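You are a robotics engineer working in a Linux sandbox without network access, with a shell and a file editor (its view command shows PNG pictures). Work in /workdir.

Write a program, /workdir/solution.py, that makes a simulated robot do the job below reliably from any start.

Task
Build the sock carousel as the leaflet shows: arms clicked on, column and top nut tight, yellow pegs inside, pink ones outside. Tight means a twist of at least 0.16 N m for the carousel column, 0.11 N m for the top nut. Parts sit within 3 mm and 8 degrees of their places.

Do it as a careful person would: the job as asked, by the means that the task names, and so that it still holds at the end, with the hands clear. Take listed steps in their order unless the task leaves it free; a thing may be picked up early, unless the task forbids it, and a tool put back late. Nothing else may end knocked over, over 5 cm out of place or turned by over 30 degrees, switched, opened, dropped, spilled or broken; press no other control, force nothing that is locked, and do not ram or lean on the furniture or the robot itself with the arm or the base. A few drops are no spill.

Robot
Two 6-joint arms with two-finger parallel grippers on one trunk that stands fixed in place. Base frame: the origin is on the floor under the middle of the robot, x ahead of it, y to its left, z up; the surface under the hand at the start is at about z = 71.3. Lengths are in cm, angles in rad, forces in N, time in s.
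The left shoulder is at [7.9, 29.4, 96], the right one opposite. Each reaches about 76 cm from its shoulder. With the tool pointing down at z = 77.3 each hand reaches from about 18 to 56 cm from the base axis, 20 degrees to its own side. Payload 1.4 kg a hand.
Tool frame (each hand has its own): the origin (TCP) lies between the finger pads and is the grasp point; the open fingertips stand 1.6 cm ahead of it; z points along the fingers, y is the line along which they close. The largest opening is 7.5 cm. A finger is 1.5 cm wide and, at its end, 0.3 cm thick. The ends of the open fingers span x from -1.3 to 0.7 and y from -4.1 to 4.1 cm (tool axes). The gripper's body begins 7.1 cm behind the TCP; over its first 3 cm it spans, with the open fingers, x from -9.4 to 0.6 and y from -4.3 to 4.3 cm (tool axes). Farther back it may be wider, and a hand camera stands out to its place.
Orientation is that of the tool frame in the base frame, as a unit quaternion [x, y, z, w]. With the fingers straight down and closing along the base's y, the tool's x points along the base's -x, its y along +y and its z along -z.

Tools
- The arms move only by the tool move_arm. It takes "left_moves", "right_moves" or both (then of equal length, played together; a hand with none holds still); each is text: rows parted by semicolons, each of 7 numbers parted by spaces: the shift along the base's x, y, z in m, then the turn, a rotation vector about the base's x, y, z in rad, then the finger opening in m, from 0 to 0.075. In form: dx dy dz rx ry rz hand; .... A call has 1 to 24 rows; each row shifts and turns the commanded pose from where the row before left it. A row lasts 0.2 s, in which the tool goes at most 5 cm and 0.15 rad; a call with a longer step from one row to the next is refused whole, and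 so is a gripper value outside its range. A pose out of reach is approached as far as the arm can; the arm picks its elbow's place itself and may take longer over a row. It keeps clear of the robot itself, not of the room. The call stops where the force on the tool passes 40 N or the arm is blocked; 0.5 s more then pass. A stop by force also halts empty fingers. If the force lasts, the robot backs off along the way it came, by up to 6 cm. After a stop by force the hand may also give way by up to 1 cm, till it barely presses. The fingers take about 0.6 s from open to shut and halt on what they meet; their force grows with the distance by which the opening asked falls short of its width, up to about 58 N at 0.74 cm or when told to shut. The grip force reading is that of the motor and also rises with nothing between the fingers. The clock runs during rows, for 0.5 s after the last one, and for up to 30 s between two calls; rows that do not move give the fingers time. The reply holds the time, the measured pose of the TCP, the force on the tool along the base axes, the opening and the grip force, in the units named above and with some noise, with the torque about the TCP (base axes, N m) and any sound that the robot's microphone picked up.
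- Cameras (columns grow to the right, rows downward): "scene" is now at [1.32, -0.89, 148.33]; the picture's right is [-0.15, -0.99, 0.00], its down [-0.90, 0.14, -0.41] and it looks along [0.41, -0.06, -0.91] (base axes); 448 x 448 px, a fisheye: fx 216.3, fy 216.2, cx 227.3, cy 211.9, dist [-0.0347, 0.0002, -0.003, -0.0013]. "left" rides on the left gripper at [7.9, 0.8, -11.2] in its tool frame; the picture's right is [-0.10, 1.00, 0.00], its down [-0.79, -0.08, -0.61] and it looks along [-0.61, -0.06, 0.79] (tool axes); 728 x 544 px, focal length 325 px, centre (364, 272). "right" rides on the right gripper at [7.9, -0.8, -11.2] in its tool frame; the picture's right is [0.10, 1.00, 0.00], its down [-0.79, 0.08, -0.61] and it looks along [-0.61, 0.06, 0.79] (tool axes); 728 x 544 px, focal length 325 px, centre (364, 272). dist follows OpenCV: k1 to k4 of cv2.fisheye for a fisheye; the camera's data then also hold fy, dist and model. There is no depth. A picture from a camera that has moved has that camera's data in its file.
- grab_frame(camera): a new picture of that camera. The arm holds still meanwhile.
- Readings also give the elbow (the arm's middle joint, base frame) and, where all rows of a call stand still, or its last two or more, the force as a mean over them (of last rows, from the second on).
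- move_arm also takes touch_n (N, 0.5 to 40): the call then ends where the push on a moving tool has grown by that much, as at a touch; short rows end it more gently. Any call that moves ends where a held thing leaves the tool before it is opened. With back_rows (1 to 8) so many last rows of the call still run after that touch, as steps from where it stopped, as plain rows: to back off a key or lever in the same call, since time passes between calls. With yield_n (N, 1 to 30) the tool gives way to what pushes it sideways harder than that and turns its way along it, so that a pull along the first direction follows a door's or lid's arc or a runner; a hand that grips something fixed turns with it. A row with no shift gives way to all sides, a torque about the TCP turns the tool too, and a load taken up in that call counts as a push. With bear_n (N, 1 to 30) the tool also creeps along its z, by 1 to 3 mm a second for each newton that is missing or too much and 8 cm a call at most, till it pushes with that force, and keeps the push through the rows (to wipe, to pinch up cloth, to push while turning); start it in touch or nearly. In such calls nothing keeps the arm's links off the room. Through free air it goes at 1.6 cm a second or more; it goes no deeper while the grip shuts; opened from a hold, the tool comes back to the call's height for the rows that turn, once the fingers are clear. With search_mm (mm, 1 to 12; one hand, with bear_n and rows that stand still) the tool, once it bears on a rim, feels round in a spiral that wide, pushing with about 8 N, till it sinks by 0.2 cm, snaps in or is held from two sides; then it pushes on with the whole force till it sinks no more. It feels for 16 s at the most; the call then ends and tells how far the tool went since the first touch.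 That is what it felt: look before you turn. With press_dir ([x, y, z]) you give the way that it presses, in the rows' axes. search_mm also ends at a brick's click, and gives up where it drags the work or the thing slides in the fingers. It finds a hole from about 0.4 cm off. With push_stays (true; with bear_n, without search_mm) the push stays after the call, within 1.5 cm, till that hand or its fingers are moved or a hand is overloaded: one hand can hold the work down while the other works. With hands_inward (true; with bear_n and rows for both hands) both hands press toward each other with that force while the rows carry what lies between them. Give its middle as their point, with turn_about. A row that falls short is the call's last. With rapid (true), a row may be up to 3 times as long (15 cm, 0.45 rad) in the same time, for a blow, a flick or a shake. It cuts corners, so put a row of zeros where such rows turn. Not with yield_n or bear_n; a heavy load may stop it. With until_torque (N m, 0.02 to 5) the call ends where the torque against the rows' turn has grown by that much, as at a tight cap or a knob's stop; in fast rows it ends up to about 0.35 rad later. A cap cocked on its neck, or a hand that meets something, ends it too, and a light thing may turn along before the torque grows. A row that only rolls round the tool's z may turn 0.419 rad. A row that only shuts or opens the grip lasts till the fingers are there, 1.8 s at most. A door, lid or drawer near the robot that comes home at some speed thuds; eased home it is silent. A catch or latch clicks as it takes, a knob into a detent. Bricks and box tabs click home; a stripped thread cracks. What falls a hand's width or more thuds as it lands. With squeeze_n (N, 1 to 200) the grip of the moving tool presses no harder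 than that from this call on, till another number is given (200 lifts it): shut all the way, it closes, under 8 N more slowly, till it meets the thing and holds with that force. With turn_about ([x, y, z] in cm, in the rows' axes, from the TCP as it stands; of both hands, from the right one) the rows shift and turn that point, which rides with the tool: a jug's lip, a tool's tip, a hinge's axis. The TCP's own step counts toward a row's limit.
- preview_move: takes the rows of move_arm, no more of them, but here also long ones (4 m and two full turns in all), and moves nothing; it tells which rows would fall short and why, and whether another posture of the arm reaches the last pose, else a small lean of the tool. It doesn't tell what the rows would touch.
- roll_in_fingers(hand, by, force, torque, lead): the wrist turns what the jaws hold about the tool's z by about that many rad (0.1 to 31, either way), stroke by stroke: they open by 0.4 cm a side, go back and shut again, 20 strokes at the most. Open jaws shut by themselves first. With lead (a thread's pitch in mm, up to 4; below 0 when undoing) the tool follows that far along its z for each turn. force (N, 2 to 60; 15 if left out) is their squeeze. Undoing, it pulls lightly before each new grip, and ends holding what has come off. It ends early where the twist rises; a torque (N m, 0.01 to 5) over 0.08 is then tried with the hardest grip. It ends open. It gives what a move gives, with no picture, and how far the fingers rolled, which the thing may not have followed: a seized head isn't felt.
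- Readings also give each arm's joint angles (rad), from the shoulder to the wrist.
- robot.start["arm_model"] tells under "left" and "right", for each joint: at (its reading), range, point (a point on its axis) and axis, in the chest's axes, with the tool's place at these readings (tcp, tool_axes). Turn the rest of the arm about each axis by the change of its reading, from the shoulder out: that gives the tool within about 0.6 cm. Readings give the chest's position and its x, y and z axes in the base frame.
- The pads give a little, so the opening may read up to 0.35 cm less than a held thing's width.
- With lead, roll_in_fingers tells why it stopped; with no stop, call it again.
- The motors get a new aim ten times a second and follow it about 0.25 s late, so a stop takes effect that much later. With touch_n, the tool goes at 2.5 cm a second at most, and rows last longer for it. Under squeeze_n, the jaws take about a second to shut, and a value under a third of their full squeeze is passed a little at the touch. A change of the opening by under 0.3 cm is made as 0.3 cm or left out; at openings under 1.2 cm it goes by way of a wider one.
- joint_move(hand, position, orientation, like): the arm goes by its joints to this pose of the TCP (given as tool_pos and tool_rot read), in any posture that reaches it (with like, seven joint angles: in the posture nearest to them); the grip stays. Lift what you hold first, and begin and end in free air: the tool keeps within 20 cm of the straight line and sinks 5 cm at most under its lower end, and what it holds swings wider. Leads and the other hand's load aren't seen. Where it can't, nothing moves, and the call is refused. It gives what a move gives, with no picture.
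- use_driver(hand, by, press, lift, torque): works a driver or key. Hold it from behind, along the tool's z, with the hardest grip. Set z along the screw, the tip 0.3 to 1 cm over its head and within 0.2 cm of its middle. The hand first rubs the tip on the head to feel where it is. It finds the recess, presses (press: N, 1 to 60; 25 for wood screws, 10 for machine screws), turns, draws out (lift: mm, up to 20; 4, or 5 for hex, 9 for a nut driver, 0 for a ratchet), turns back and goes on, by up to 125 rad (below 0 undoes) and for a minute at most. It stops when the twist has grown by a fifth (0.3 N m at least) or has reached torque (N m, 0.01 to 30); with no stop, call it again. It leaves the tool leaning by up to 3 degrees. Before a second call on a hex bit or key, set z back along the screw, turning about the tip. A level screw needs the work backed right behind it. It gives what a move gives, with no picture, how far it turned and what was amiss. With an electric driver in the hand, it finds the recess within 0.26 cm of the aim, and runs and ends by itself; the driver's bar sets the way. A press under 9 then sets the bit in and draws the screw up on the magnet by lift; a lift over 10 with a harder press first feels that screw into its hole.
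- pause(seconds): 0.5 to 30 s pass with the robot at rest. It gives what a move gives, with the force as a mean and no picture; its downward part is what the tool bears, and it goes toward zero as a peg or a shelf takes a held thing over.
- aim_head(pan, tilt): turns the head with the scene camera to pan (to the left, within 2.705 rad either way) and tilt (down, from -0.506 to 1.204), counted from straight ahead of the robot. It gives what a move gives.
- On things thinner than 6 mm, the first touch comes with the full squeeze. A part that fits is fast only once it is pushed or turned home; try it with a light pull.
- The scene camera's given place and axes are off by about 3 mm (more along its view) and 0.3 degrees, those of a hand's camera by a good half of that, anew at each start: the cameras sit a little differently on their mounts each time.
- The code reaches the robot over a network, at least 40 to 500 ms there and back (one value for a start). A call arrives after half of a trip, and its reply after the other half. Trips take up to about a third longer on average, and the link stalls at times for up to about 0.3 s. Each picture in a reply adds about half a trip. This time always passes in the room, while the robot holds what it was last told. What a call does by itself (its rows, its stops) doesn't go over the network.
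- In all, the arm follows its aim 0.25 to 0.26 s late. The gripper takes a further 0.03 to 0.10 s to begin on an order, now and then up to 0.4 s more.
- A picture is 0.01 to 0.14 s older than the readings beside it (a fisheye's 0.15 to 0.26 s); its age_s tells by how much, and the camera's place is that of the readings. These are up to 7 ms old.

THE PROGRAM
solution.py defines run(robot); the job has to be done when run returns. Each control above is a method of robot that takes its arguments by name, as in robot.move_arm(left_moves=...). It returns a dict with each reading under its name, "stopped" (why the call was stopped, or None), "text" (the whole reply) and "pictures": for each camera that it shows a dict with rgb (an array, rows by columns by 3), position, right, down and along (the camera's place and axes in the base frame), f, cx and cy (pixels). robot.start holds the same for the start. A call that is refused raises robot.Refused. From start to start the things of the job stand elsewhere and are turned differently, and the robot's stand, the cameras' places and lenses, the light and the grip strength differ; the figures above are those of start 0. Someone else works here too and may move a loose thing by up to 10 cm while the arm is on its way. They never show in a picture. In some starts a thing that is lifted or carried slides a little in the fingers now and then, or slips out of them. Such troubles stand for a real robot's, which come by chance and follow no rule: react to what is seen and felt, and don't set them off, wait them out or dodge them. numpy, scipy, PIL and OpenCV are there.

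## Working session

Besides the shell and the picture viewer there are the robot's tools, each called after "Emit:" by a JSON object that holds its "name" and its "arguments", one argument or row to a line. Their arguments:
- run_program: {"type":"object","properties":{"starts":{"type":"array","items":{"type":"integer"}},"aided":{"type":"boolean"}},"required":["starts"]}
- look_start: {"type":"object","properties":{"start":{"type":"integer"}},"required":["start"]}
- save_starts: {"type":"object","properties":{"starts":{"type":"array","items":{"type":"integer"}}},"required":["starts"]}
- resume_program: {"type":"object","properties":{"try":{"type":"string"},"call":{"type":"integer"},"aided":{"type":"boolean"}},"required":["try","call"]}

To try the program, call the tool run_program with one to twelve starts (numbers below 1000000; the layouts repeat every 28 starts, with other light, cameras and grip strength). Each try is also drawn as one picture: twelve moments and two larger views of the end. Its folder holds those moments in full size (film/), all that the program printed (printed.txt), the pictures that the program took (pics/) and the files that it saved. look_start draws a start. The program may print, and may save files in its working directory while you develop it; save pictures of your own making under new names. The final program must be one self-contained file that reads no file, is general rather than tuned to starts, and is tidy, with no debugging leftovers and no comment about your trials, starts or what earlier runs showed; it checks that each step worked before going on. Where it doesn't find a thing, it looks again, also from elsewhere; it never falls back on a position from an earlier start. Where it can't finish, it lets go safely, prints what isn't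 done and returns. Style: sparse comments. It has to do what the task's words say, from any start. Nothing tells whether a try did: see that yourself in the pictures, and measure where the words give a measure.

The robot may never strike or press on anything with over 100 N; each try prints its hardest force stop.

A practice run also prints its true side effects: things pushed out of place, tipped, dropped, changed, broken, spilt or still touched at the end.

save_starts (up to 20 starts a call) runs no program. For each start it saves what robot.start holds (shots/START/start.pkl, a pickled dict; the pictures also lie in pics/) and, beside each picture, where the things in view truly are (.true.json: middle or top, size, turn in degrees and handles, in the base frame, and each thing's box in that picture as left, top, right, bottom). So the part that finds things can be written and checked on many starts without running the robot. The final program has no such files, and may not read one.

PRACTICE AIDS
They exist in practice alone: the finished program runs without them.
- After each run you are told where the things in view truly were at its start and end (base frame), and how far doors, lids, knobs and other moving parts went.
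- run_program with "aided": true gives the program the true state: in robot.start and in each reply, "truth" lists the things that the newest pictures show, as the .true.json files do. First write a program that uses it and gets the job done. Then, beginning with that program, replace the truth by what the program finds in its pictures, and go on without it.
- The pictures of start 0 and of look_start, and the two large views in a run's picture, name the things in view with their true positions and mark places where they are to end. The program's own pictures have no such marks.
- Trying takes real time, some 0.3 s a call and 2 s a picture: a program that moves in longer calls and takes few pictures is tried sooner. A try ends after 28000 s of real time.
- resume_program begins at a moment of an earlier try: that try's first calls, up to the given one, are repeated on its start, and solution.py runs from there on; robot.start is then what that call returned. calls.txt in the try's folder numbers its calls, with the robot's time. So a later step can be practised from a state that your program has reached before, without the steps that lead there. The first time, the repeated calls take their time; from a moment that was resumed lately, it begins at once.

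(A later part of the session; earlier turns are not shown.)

Emit:
{"name": "run_program", "arguments": {
  "starts": [0,1,2,3,4,5,6,7,8,9],
  "aided": true
}}

```text
start 0: the program ran to its end; ended at 99 s after 45 calls; force stops 0; side effects: none; picture: runs/037_start0/film.png
truly, at the start (base frame, cm): weighted carousel foot middle [32.7, 24.5, 75.8], turned -36.0 degrees; carousel hub middle [74.6, 6.7, 75.1], turned 25.0 degrees; carousel arm middle [37.4, -1.4, 74.5], turned -51.0 degrees; carousel arm middle [27.2, 6.5, 74.5], turned 29.0 degrees; carousel arm middle [39.1, 6.8, 74.5], turned -41.0 degrees; carousel arm middle [48.4, 8.9, 74.5], turned 126.0 degrees; yellow sock peg middle [67.0, -0.1, 76.6], turned -161.0 degrees; yellow sock peg middle [54.3, -17.0, 76.6], turned 150.0 degrees; yellow sock peg middle [40.2, 12.0, 76.6], turned 37.0 degrees; yellow sock peg middle [59.5, -10.0, 76.6], turned 171.0 degrees; pink sock peg middle [46.7, 18.0, 76.6], turned -21.0 degrees; pink sock peg middle [59.4, -15.4, 76.6], turned -81.0 degrees; pink sock peg middle [41.8, -13.4, 76.6], turned -169.0 degrees; pink sock peg middle [29.6, 0.2, 76.6], turned 124.0 degrees; carousel column middle [55.8, 14.1, 75.6], turned -61.0 degrees; top nut middle [63.5, 6.6, 75.0], turned 138.0 degrees
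truly, at the end (base frame, cm): weighted carousel foot middle [32.7, 24.5, 75.8], turned -36.0 degrees; carousel hub middle [74.6, 6.7, 75.1], turned 25.0 degrees; carousel arm middle [37.4, -1.4, 74.5], turned -51.0 degrees; carousel arm middle [27.2, 6.5, 74.5], turned 29.0 degrees; carousel arm middle [39.1, 6.8, 74.5], turned -41.0 degrees; carousel arm middle [48.4, 8.9, 74.5], turned 126.0 degrees; yellow sock peg middle [54.3, -17.0, 76.6], turned 150.0 degrees; yellow sock peg middle [59.5, -10.0, 76.6], turned 171.0 degrees; pink sock peg middle [59.4, -15.4, 76.6], turned -81.0 degrees; pink sock peg middle [41.8, -13.4, 76.6], turned -169.0 degrees; pink sock peg middle [29.6, 0.2, 76.6], turned 124.0 degrees; carousel column middle [55.8, 14.1, 75.6], turned -61.0 degrees; top nut middle [63.5, 6.6, 75.0], turned 138.0 degrees; peg block middle [50.9, -5.0, 75.2], turned -45.0 degrees; crank grip middle [20.5, 41.0, 75.7], turned 135.0 degrees; thumb nut middle [18.7, 52.0, 74.7], turned 135.0 degrees
== state 45 t=99 cpu=17 []

start 1: the program ran to its end; ended at 126 s after 55 calls; force stops 0; side effects: none; picture: runs/037_start1/film.png
truly, at the start (base frame, cm): weighted carousel foot middle [37.8, 6.1, 75.8], turned -91.0 degrees; carousel hub middle [48.3, -24.1, 75.1], turned -125.0 degrees; carousel arm middle [23.7, -17.2, 74.5], turned -106.0 degrees; carousel arm middle [30.4, -15.8, 74.5], turned -90.0 degrees; carousel arm middle [36.0, -13.1, 74.5], turned -89.0 degrees; carousel arm middle [46.2, -9.7, 74.5], turned -100.0 degrees; yellow sock peg middle [44.6, -32.5, 76.6], turned 139.0 degrees; yellow sock peg middle [20.9, -27.7, 76.6], turned 162.0 degrees; yellow sock peg middle [41.3, -15.9, 76.6], turned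 88.0 degrees; yellow sock peg middle [38.8, -22.3, 76.6], turned 23.0 degrees; pink sock peg middle [32.1, -8.1, 76.6], turned 170.0 degrees; pink sock peg middle [41.5, -10.3, 76.6], turned 174.0 degrees; pink sock peg middle [47.9, -37.4, 76.6], turned -103.0 degrees; carousel column middle [26.3, -3.3, 75.6], turned -171.0 degrees; top nut middle [63.9, -34.8, 75.0], turned -179.0 degrees; peg block middle [32.5, -29.5, 75.2], turned -90.0 degrees
truly, at the end (base frame, cm): weighted carousel foot middle [37.8, 6.1, 75.8], turned -91.0 degrees; carousel hub middle [48.3, -24.1, 75.1], turned -125.0 degrees; carousel arm middle [23.7, -17.2, 74.5], turned -106.0 degrees; carousel arm middle [30.4, -15.8, 74.5], turned -90.0 degrees; carousel arm middle [36.0, -13.1, 74.5], turned -89.0 degrees; carousel arm middle [46.2, -9.7, 74.5], turned -100.0 degrees; yellow sock peg middle [44.6, -32.5, 76.6], turned 139.0 degrees; yellow sock peg middle [20.9, -27.7, 76.6], turned 162.0 degrees; yellow sock peg middle [41.3, -15.9, 76.6], turned 88.0 degrees; yellow sock peg middle [38.8, -22.3, 76.6], turned 23.0 degrees; pink sock peg middle [32.1, -8.1, 76.6], turned 170.0 degrees; pink sock peg middle [24.1, -41.3, 76.6], turned -158.0 degrees; pink sock peg middle [41.5, -10.3, 76.6], turned 174.0 degrees; pink sock peg middle [47.9, -37.4, 76.6], turned -103.0 degrees; carousel column middle [26.3, -3.3, 75.6], turned -171.0 degrees; top nut middle [63.9, -34.8, 75.0], turned -179.0 degrees
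Trying again: no free way for the left arm
[18] TROUBLE no free way for the left arm
== state 55 t=126 cpu=27 []

start 2: the program ran to its end; ended at 99 s after 45 calls; force stops 0; side effects: none; picture: runs/037_start2/film.png
truly, at the start (base frame, cm): weighted carousel foot middle [28.6, 16.6, 75.8], turned -42.0 degrees; carousel hub middle [68.2, -13.9, 75.1], turned 139.0 degrees; carousel arm middle [33.2, -7.7, 74.5], turned 118.0 degrees; carousel arm middle [38.7, -3.7, 74.5], turned 114.0 degrees; carousel arm middle [43.9, 0.0, 74.5], turned -42.0 degrees; carousel arm middle [44.2, 5.4, 74.5], turned -43.0 degrees; yellow sock peg middle [39.6, -12.7, 76.6], turned 122.0 degrees; yellow sock peg middle [52.8, 4.4, 76.6], turned 142.0 degrees; yellow sock peg middle [60.3, -16.3, 76.6], turned -68.0 degrees; yellow sock peg middle [56.6, -20.5, 76.6], turned 108.0 degrees; pink sock peg middle [46.9, -22.4, 76.6], turned -145.0 degrees; pink sock peg middle [55.9, 1.8, 76.6], turned -89.0 degrees; pink sock peg middle [62.7, -22.4, 76.6], turned 139.0 degrees; pink sock peg middle [58.4, -25.0, 76.6], turned -119.0 degrees; carousel column middle [43.2, 19.7, 75.6], turned -53.0 degrees; top nut middle [66.2, -1.9, 75.0], turned 133.0 degrees
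truly, at the end (base frame, cm): weighted carousel foot middle [28.6, 16.6, 75.8], turned -42.0 degrees; carousel hub middle [68.2, -13.9, 75.1], turned 139.0 degrees; carousel arm middle [33.2, -7.7, 74.5], turned 118.0 degrees; carousel arm middle [38.7, -3.7, 74.5], turned 114.0 degrees; carousel arm middle [43.9, 0.0, 74.5], turned -42.0 degrees; carousel arm middle [44.2, 5.4, 74.5], turned -43.0 degrees; yellow sock peg middle [39.6, -12.7, 76.6], turned 122.0 degrees; yellow sock peg middle [52.8, 4.4, 76.6], turned 142.0 degrees; yellow sock peg middle [60.3, -16.3, 76.6], turned -68.0 degrees; yellow sock peg middle [56.6, -20.5, 76.6], turned 108.0 degrees; pink sock peg middle [46.9, -22.4, 76.6], turned -145.0 degrees; pink sock peg middle [55.9, 1.8, 76.6], turned -89.0 degrees; pink sock peg middle [62.7, -22.4, 76.6], turned 139.0 degrees; pink sock peg middle [58.4, -25.0, 76.6], turned -119.0 degrees; carousel column middle [43.2, 19.7, 75.6], turned -53.0 degrees; top nut middle [66.2, -1.9, 75.0], turned 133.0 degrees
== state 45 t=99 cpu=18 []

start 3: the program ran to its end; ended at 100 s after 44 calls; force stops 0; side effects: none; picture: runs/037_start3/film.png
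truly, at the start (base frame, cm): weighted carousel foot middle [37.8, -7.3, 75.8], turned -91.0 degrees; carousel hub middle [48.7, -39.9, 75.1], turned -78.0 degrees; carousel arm middle [25.4, -28.1, 74.5], turned 110.0 degrees; carousel arm middle [32.2, -57.6, 74.5], turned -91.0 degrees; carousel arm middle [31.1, -29.3, 74.5], turned 85.0 degrees; carousel arm middle [38.1, -24.1, 74.5], turned -109.0 degrees; yellow sock peg middle [31.2, -17.4, 76.6], turned 65.0 degrees; yellow sock peg middle [45.9, -47.3, 76.6], turned -33.0 degrees; yellow sock peg middle [49.2, -9.0, 76.6], turned 147.0 degrees; yellow sock peg middle [37.0, -33.6, 76.6], turned -3.0 degrees; pink sock peg middle [23.5, -10.8, 76.6], turned -46.0 degrees; pink sock peg middle [25.7, -36.5, 76.6], turned -15.0 degrees; pink sock peg middle [39.5, -57.9, 76.6], turned -105.0 degrees; pink sock peg middle [29.4, -37.3, 76.6], turned 99.0 degrees; carousel column middle [46.5, -23.1, 75.6], turned -70.0 degrees; top nut middle [56.3, -51.8, 75.0], turned 84.0 degrees
truly, at the end (base frame, cm): weighted carousel foot middle [37.8, -7.3, 75.8], turned -91.0 degrees; carousel hub middle [48.7, -39.9, 75.1], turned -78.0 degrees; carousel arm middle [25.4, -28.1, 74.5], turned 110.0 degrees; carousel arm middle [32.2, -57.6, 74.5], turned -91.0 degrees; carousel arm middle [31.1, -29.3, 74.5], turned 85.0 degrees; carousel arm middle [38.1, -24.1, 74.5], turned -109.0 degrees; yellow sock peg middle [31.2, -17.4, 76.6], turned 65.0 degrees; yellow sock peg middle [45.9, -47.3, 76.6], turned -33.0 degrees; yellow sock peg middle [49.2, -9.0, 76.6], turned 147.0 degrees; yellow sock peg middle [37.0, -33.6, 76.6], turned -3.0 degrees; pink sock peg middle [23.5, -10.8, 76.6], turned -46.0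 degrees; pink sock peg middle [25.7, -36.5, 76.6], turned -15.0 degrees; pink sock peg middle [39.5, -57.9, 76.6], turned -105.0 degrees; pink sock peg middle [29.4, -37.3, 76.6], turned 99.0 degrees; carousel column middle [46.5, -23.1, 75.6], turned -70.0 degrees; top nut middle [56.3, -51.8, 75.0], turned 84.0 degrees
== state 44 t=99 cpu=18 []

start 4: the program ran to its end; ended at 118 s after 45 calls; force stops 0; side effects: none; picture: runs/037_start4/film.png
truly, at the start (base frame, cm): weighted carousel foot middle [28.9, 16.9, 75.8], turned -47.0 degrees; carousel hub middle [48.3, 14.9, 75.1], turned -132.0 degrees; carousel arm middle [32.4, -6.7, 74.5], turned -34.0 degrees; carousel arm middle [35.3, -0.9, 74.5], turned -47.0 degrees; carousel arm middle [40.3, 0.6, 74.5], turned -38.0 degrees; carousel arm middle [70.5, -4.1, 74.5], turned -6.0 degrees; yellow sock peg middle [61.8, -24.1, 76.6], turned -107.0 degrees; yellow sock peg middle [25.9, -0.1, 76.6], turned -67.0 degrees; yellow sock peg middle [64.0, 0.8, 76.6], turned 13.0 degrees; yellow sock peg middle [43.1, -7.5, 76.6], turned 120.0 degrees; pink sock peg middle [58.8, -28.0, 76.6], turned -64.0 degrees; pink sock peg middle [45.0, -21.1, 76.6], turned 169.0 degrees; pink sock peg middle [48.2, 2.1, 76.6], turned 155.0 degrees; carousel column middle [42.1, 22.9, 75.6], turned 93.0 degrees; top nut middle [59.5, 4.4, 75.0], turned 139.0 degrees; sock middle [42.3, -60.3, 71.8], its own corners (two of the hem, then the upper outer ends) [[60.1, -52.8, 72.2], [39.4, -51.7, 71.5], [26.9, -73.1, 71.6], [34.3, -76.5, 71.7]], the middle of its top edge [46.2, -56.8, 71.5], 100% lying open
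truly, at the end (base frame, cm): weighted carousel foot middle [28.9, 16.9, 75.8], turned -47.0 degrees; carousel hub middle [48.3, 14.9, 75.1], turned -132.0 degrees; carousel arm middle [32.4, -6.7, 74.5], turned -34.0 degrees; carousel arm middle [35.3, -0.9, 74.5], turned -47.0 degrees; carousel arm middle [40.3, 0.6, 74.5], turned -38.0 degrees; carousel arm middle [70.5, -4.1, 74.5], turned -6.0 degrees; yellow sock peg middle [61.8, -24.1, 76.6], turned -107.0 degrees; yellow sock peg middle [25.9, -0.1, 76.6], turned -67.0 degrees; yellow sock peg middle [64.0, 0.8, 76.6], turned 13.0 degrees; yellow sock peg middle [43.1, -7.5, 76.6], turned 120.0 degrees; pink sock peg middle [58.8, -28.0, 76.6], turned -64.0 degrees; pink sock peg middle [45.0, -21.1, 76.6], turned 169.0 degrees; pink sock peg middle [48.2, 2.1, 76.6], turned 155.0 degrees; pink sock peg middle [65.0, -13.0, 76.6], turned 53.0 degrees; carousel column middle [42.1, 22.9, 75.6], turned 93.0 degrees; top nut middle [59.5, 4.4, 75.0], turned 139.0 degrees
== state 45 t=118 cpu=19 []

start 5: the program ran to its end; ended at 95 s after 45 calls; force stops 0; side effects: none; picture: runs/037_start5/film.png
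truly, at the start (base frame, cm): weighted carousel foot middle [36.6, -19.8, 75.8], turned -96.0 degrees; carousel hub middle [59.6, -64.4, 75.1], turned -165.0 degrees; carousel arm middle [31.3, -39.8, 74.5], turned -65.0 degrees; carousel arm middle [48.0, -36.4, 74.5], turned -64.0 degrees; carousel arm middle [29.2, -30.2, 74.5], turned -180.0 degrees; carousel arm middle [46.1, -63.2, 74.5], turned 173.0 degrees; yellow sock peg middle [37.3, -41.3, 76.6], turned -155.0 degrees; yellow sock peg middle [26.1, -63.5, 76.6], turned 58.0 degrees; yellow sock peg middle [38.6, -45.0, 76.6], turned -23.0 degrees; pink sock peg middle [20.9, -25.9, 76.6], turned 104.0 degrees; pink sock peg middle [29.9, -47.4, 76.6], turned 41.0 degrees; pink sock peg middle [24.6, -17.4, 76.6], turned 63.0 degrees; pink sock peg middle [22.5, -40.8, 76.6], turned -130.0 degrees; carousel column middle [50.7, -17.6, 75.6], turned 73.0 degrees; top nut middle [48.3, -56.6, 75.0], turned 82.0 degrees; crank arm middle [36.5, 3.3, 75.4], turned -90.0 degrees
truly, at the end (base frame, cm): weighted carousel foot middle [36.6, -19.8, 75.8], turned -96.0 degrees; carousel hub middle [59.6, -64.4, 75.1], turned -165.0 degrees; carousel arm middle [31.3, -39.8, 74.5], turned -65.0 degrees; carousel arm middle [48.0, -36.4, 74.5], turned -64.0 degrees; carousel arm middle [29.2, -30.2, 74.5], turned -180.0 degrees; carousel arm middle [46.1, -63.2, 74.5], turned 173.0 degrees; yellow sock peg middle [37.3, -41.3, 76.6], turned -155.0 degrees; yellow sock peg middle [26.1, -63.5, 76.6], turned 58.0 degrees; yellow sock peg middle [38.6, -45.0, 76.6], turned -23.0 degrees; pink sock peg middle [20.9, -25.9, 76.6], turned 104.0 degrees; pink sock peg middle [29.9, -47.4, 76.6], turned 41.0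 degrees; pink sock peg middle [24.6, -17.4, 76.6], turned 63.0 degrees; pink sock peg middle [22.5, -40.8, 76.6], turned -130.0 degrees; carousel column middle [50.7, -17.6, 75.6], turned 73.0 degrees; top nut middle [48.3, -56.6, 75.0], turned 82.0 degrees; peg block middle [32.5, -54.5, 75.2], turned -90.0 degrees
== state 45 t=95 cpu=19 []

start 6: the program ran to its end; ended at 102 s after 46 calls; force stops 0; side effects: none; picture: runs/037_start6/film.png
truly, at the start (base frame, cm): weighted carousel foot middle [25.9, 21.5, 75.8], turned -53.0 degrees; carousel hub middle [54.2, 7.2, 75.1], turned -45.0 degrees; carousel arm middle [32.0, 32.5, 74.5], turned 135.0 degrees; carousel arm middle [30.2, 2.2, 74.5], turned 42.0 degrees; carousel arm middle [48.7, -19.0, 74.5], turned 48.0 degrees; carousel arm middle [37.5, 9.2, 74.5], turned -15.0 degrees; yellow sock peg middle [59.8, 2.7, 76.6], turned 74.0 degrees; yellow sock peg middle [69.6, -7.6, 76.6], turned 21.0 degrees; yellow sock peg middle [21.2, 6.4, 76.6], turned 102.0 degrees; yellow sock peg middle [45.2, 4.4, 76.6], turned -170.0 degrees; pink sock peg middle [40.5, -3.9, 76.6], turned -137.0 degrees; pink sock peg middle [51.3, 1.9, 76.6], turned 100.0 degrees; pink sock peg middle [33.9, -2.0, 76.6], turned -47.0 degrees; pink sock peg middle [64.0, -5.5, 76.6], turned 145.0 degrees; carousel column middle [45.1, 16.3, 75.6], turned 127.0 degrees; top nut middle [67.8, 3.6, 75.0], turned -68.0 degrees
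truly, at the end (base frame, cm): weighted carousel foot middle [25.9, 21.5, 75.8], turned -53.0 degrees; carousel hub middle [54.2, 7.2, 75.1], turned -45.0 degrees; carousel arm middle [32.0, 32.5, 74.5], turned 135.0 degrees; carousel arm middle [30.2, 2.2, 74.5], turned 42.0 degrees; carousel arm middle [48.7, -19.0, 74.5], turned 48.0 degrees; carousel arm middle [37.5, 9.2, 74.5], turned -15.0 degrees; yellow sock peg middle [59.8, 2.7, 76.6], turned 74.0 degrees; yellow sock peg middle [69.6, -7.6, 76.6], turned 21.0 degrees; yellow sock peg middle [45.2, 4.4, 76.6], turned -170.0 degrees; pink sock peg middle [40.5, -3.9, 76.6], turned -137.0 degrees; pink sock peg middle [51.3, 1.9, 76.6], turned 100.0 degrees; pink sock peg middle [33.9, -2.0, 76.6], turned -47.0 degrees; pink sock peg middle [64.0, -5.5, 76.6], turned 145.0 degrees; carousel column middle [45.1, 16.3, 75.6], turned 127.0 degrees; top nut middle [67.8, 3.6, 75.0], turned -68.0 degrees; peg block middle [47.4, -8.5, 75.2], turned -45.0 degrees
== state 46 t=101 cpu=19 []

start 7: the program ran to its end; ended at 97 s after 44 calls; force stops 0; side effects: none; picture: runs/037_start7/film.png
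truly, at the start (base frame, cm): weighted carousel foot middle [36.9, 9.7, 75.8], turned -64.0 degrees; carousel hub middle [59.1, 3.0, 75.1], turned -53.0 degrees; carousel arm middle [36.1, -6.7, 74.5], turned -49.0 degrees; carousel arm middle [33.6, -9.8, 74.5], turned 137.0 degrees; carousel arm middle [44.3, -5.6, 74.5], turned -48.0 degrees; carousel arm middle [50.7, -2.9, 74.5], turned -40.0 degrees; yellow sock peg middle [47.4, -14.7, 76.0], turned 51.0 degrees; yellow sock peg middle [53.1, -24.0, 76.6], turned -145.0 degrees; yellow sock peg middle [62.9, -6.0, 76.6], turned 48.0 degrees; yellow sock peg middle [41.3, -14.1, 76.6], turned -18.0 degrees; pink sock peg middle [56.7, 9.3, 76.6], turned -54.0 degrees; pink sock peg middle [64.1, -24.3, 76.6], turned 108.0 degrees; pink sock peg middle [48.1, -25.2, 76.6], turned -1.0 degrees; pink sock peg middle [18.8, 6.9, 76.6], turned -45.0 degrees; carousel column middle [50.2, 15.6, 75.6], turned 94.0 degrees; top nut middle [72.0, -8.5, 75.0], turned 165.0 degrees
truly, at the end (base frame, cm): weighted carousel foot middle [36.9, 9.7, 75.8], turned -64.0 degrees; carousel hub middle [59.1, 3.0, 75.1], turned -53.0 degrees; carousel arm middle [36.1, -6.7, 74.5], turned -49.0 degrees; carousel arm middle [33.6, -9.8, 74.5], turned 137.0 degrees; carousel arm middle [44.3, -5.6, 74.5], turned -48.0 degrees; carousel arm middle [50.7, -2.9, 74.5], turned -40.0 degrees; yellow sock peg middle [47.4, -14.7, 76.0], turned 51.0 degrees; yellow sock peg middle [53.1, -24.0, 76.6], turned -145.0 degrees; yellow sock peg middle [62.9, -6.0, 76.6], turned 48.0 degrees; yellow sock peg middle [41.3, -14.1, 76.6], turned -18.0 degrees; pink sock peg middle [56.7, 9.3, 76.6], turned -54.0 degrees; pink sock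 peg middle [64.1, -24.3, 76.6], turned 108.0 degrees; pink sock peg middle [48.1, -25.2, 76.6], turned -1.0 degrees; carousel column middle [50.2, 15.6, 75.6], turned 94.0 degrees; top nut middle [72.0, -8.5, 75.0], turned 165.0 degrees; winch leaflet middle [25.4, 63.5, 88.7], turned -45.0 degrees
== state 44 t=97 cpu=19 []

start 8: the program ran to its end; ended at 111 s after 49 calls; force stops 0; side effects: none; picture: runs/037_start8/film.png
truly, at the start (base frame, cm): weighted carousel foot middle [41.0, -8.5, 75.8], turned -105.0 degrees; carousel hub middle [54.4, -37.5, 75.1], turned 36.0 degrees; carousel arm middle [36.8, -55.8, 74.5], turned -95.0 degrees; carousel arm middle [34.6, -30.2, 74.5], turned 87.0 degrees; carousel arm middle [40.1, -33.4, 74.5], turned -76.0 degrees; carousel arm middle [44.9, -30.0, 74.5], turned -92.0 degrees; yellow sock peg middle [31.2, -58.0, 76.6], turned 165.0 degrees; yellow sock peg middle [32.1, -22.3, 76.6], turned 131.0 degrees; yellow sock peg middle [55.7, -54.8, 76.6], turned 125.0 degrees; pink sock peg middle [55.3, -30.0, 76.6], turned -100.0 degrees; pink sock peg middle [29.5, -27.9, 76.6], turned 163.0 degrees; pink sock peg middle [28.2, -35.2, 76.6], turned 62.0 degrees; carousel column middle [56.0, -20.0, 75.6], turned -90.0 degrees; top nut middle [44.6, -55.0, 75.0], turned -51.0 degrees; peg block middle [37.5, -44.5, 75.2], turned -90.0 degrees; crank arm middle [41.5, 13.3, 75.4], turned -90.0 degrees
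truly, at the end (base frame, cm): weighted carousel foot middle [41.0, -8.5, 75.8], turned -105.0 degrees; carousel hub middle [54.4, -37.5, 75.1], turned 36.0 degrees; carousel arm middle [36.8, -55.8, 74.5], turned -95.0 degrees; carousel arm middle [34.6, -30.2, 74.5], turned 87.0 degrees; carousel arm middle [40.1, -33.4, 74.5], turned -76.0 degrees; carousel arm middle [44.9, -30.0, 74.5], turned -92.0 degrees; yellow sock peg middle [31.2, -58.0, 76.6], turned 165.0 degrees; yellow sock peg middle [32.1, -22.3, 76.6], turned 131.0 degrees; pink sock peg middle [55.3, -30.0, 76.6], turned -100.0 degrees; pink sock peg middle [29.5, -27.9, 76.6], turned 163.0 degrees; pink sock peg middle [28.2, -35.2, 76.6], turned 62.0 degrees; carousel column middle [56.0, -20.0, 75.6], turned -90.0 degrees; top nut middle [44.6, -55.0, 75.0], turned -51.0 degrees; carousel leaflet middle [69.4, -24.0, 87.3], turned -90.0 degrees; peg block middle [37.5, -44.5, 75.2], turned -90.0 degrees; winch bridge middle [43.5, 32.0, 74.4], turned -90.0 degrees
[49] search column 1 1
== state 49 t=110 cpu=23 []

start 9: the program ran to its end; ended at 107 s after 42 calls; force stops 0; side effects: none; picture: runs/037_start9/film.png
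truly, at the start (base frame, cm): weighted carousel foot middle [38.4, 6.6, 75.8], turned -110.0 degrees; carousel hub middle [47.4, -26.9, 75.1], turned -98.0 degrees; carousel arm middle [23.8, -11.9, 74.5], turned -73.0 degrees; carousel arm middle [29.3, -12.9, 74.5], turned -93.0 degrees; carousel arm middle [35.2, -17.5, 74.5], turned -100.0 degrees; carousel arm middle [39.9, -15.0, 74.5], turned -92.0 degrees; yellow sock peg middle [49.3, -38.6, 76.6], turned -94.0 degrees; yellow sock peg middle [34.9, -37.9, 76.6], turned -95.0 degrees; yellow sock peg middle [25.4, -19.9, 76.6], turned 44.0 degrees; yellow sock peg middle [23.4, 8.4, 76.6], turned -92.0 degrees; pink sock peg middle [25.8, 1.7, 76.6], turned -21.0 degrees; pink sock peg middle [31.8, -43.0, 76.6], turned -9.0 degrees; pink sock peg middle [32.8, -4.8, 76.6], turned 124.0 degrees; pink sock peg middle [41.5, -39.0, 76.6], turned 180.0 degrees; carousel column middle [48.6, -7.7, 75.6], turned -127.0 degrees; top nut middle [59.0, -40.3, 75.0], turned 29.0 degrees
truly, at the end (base frame, cm): weighted carousel foot middle [38.4, 6.6, 75.8], turned -110.0 degrees; carousel hub middle [47.4, -26.9, 75.1], turned -98.0 degrees; carousel arm middle [23.8, -11.9, 74.5], turned -73.0 degrees; carousel arm middle [29.3, -12.9, 74.5], turned -93.0 degrees; carousel arm middle [35.2, -17.5, 74.5], turned -100.0 degrees; carousel arm middle [39.9, -15.0, 74.5], turned -92.0 degrees; yellow sock peg middle [49.3, -38.6, 76.6], turned -94.0 degrees; yellow sock peg middle [34.9, -37.9, 76.6], turned -95.0 degrees; yellow sock peg middle [25.4, -19.9, 76.6], turned 44.0 degrees; yellow sock peg middle [23.4, 8.4, 76.6], turned -92.0 degrees; pink sock peg middle [25.8, 1.7, 76.6], turned -21.0 degrees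; pink sock peg middle [31.8, -43.0, 76.6], turned -9.0 degrees; pink sock peg middle [32.8, -4.8, 76.6], turned 124.0 degrees; pink sock peg middle [41.5, -39.0, 76.6], turned 180.0 degrees; carousel column middle [48.6, -7.7, 75.6], turned -127.0 degrees; top nut middle [59.0, -40.3, 75.0], turned 29.0 degrees
== state 42 t=107 cpu=19 []
```

```bash
cd /workdir; ls dev dev/src; wc -l dev/src/*.py; cat dev/go; cat dev/build.py
```

```text
dev:
a.png
an1.py
b.png
ba0.py
ba1.pkl
ba1.py
base.py
brief.py
build.py
calfit.py
coarse.pkl
colstat.py
devrun.py
ed.py
explore1.py
explore2.py
explore3.py
explore4.py
explore5.py
explore6.py
film.py
fit0.py
go
jl.py
kin.py
lay.py
lay0.png
lay1.png
lib.py
models0.py
notes.py
ortho.py
ov.py
ov0.py
ovs.py
p
play.pkl
plot.py
pnp.py
pnp6.pkl
pnp7.1.pkl
pnp7.10.pkl
pnp7.17.pkl
rect.py
sheet.py
sim.py
src
survey.py
survey0.png
survey1.png
survey2.png
t_a.py
t_map.py
t_play.py
t_play2.py
t_room.py
t_yaw.py
txt.py
x1.py
x10.py
x2.py
x3.py
x4.py
x5.py
x6.py
x7.py
x8.py
x9.py
xlib.py
zoom.py

dev/src:
a_geom.py
b_shapes.py
c_vision.py
d_arm.py
e_space.py
f_hand.py
g_job.py
h_build.py
   106 dev/src/a_geom.py
   167 dev/src/b_shapes.py
   362 dev/src/c_vision.py
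   297 dev/src/d_arm.py
   157 dev/src/e_space.py
   215 dev/src/f_hand.py
   258 dev/src/g_job.py
   510 dev/src/h_build.py
  2072 total
#!/bin/bash
# dev/go [RUN CALL [code]] : build solution.py that resumes from a saved state (or runs from the start)
cd /workdir
if [ -n "$1" ]; then d=$(ls -d runs/$(printf %03d ${1%%.*})_start$( [[ $1 == *.* ]] && echo ${1##*.} || echo '*')); echo $d; boot="robot,W=boot(robot,'/workdir/$d/state_$2.pkl')"; else boot="robot=Logged(robot); W=WORK[0]=Builder(robot)"; fi
cat > /tmp/main.py <<EOT
def run(robot):
    $boot
    try:
        ${3:-W.build()}
    except Exception: traceback.print_exc(file=sys.stdout)
    robot.save()
EOT
python3 dev/build.py dev/devrun.py dev/xlib.py /tmp/x.py /tmp/main.py && python3 -c "import solution" && python3 -m pyflakes solution.py 2>/dev/null | head
import glob,sys,types
def source(extra=()):
    return ''.join(open(f).read() for f in sorted(glob.glob('/workdir/dev/src/[a-z]_*.py'))+list(extra))
def module():
    open('/workdir/dev/lib.py','w').write(source())
if __name__=='__main__':
    module(); open('/workdir/solution.py','w').write(source(sys.argv[1:]).rstrip()+'\n')
```

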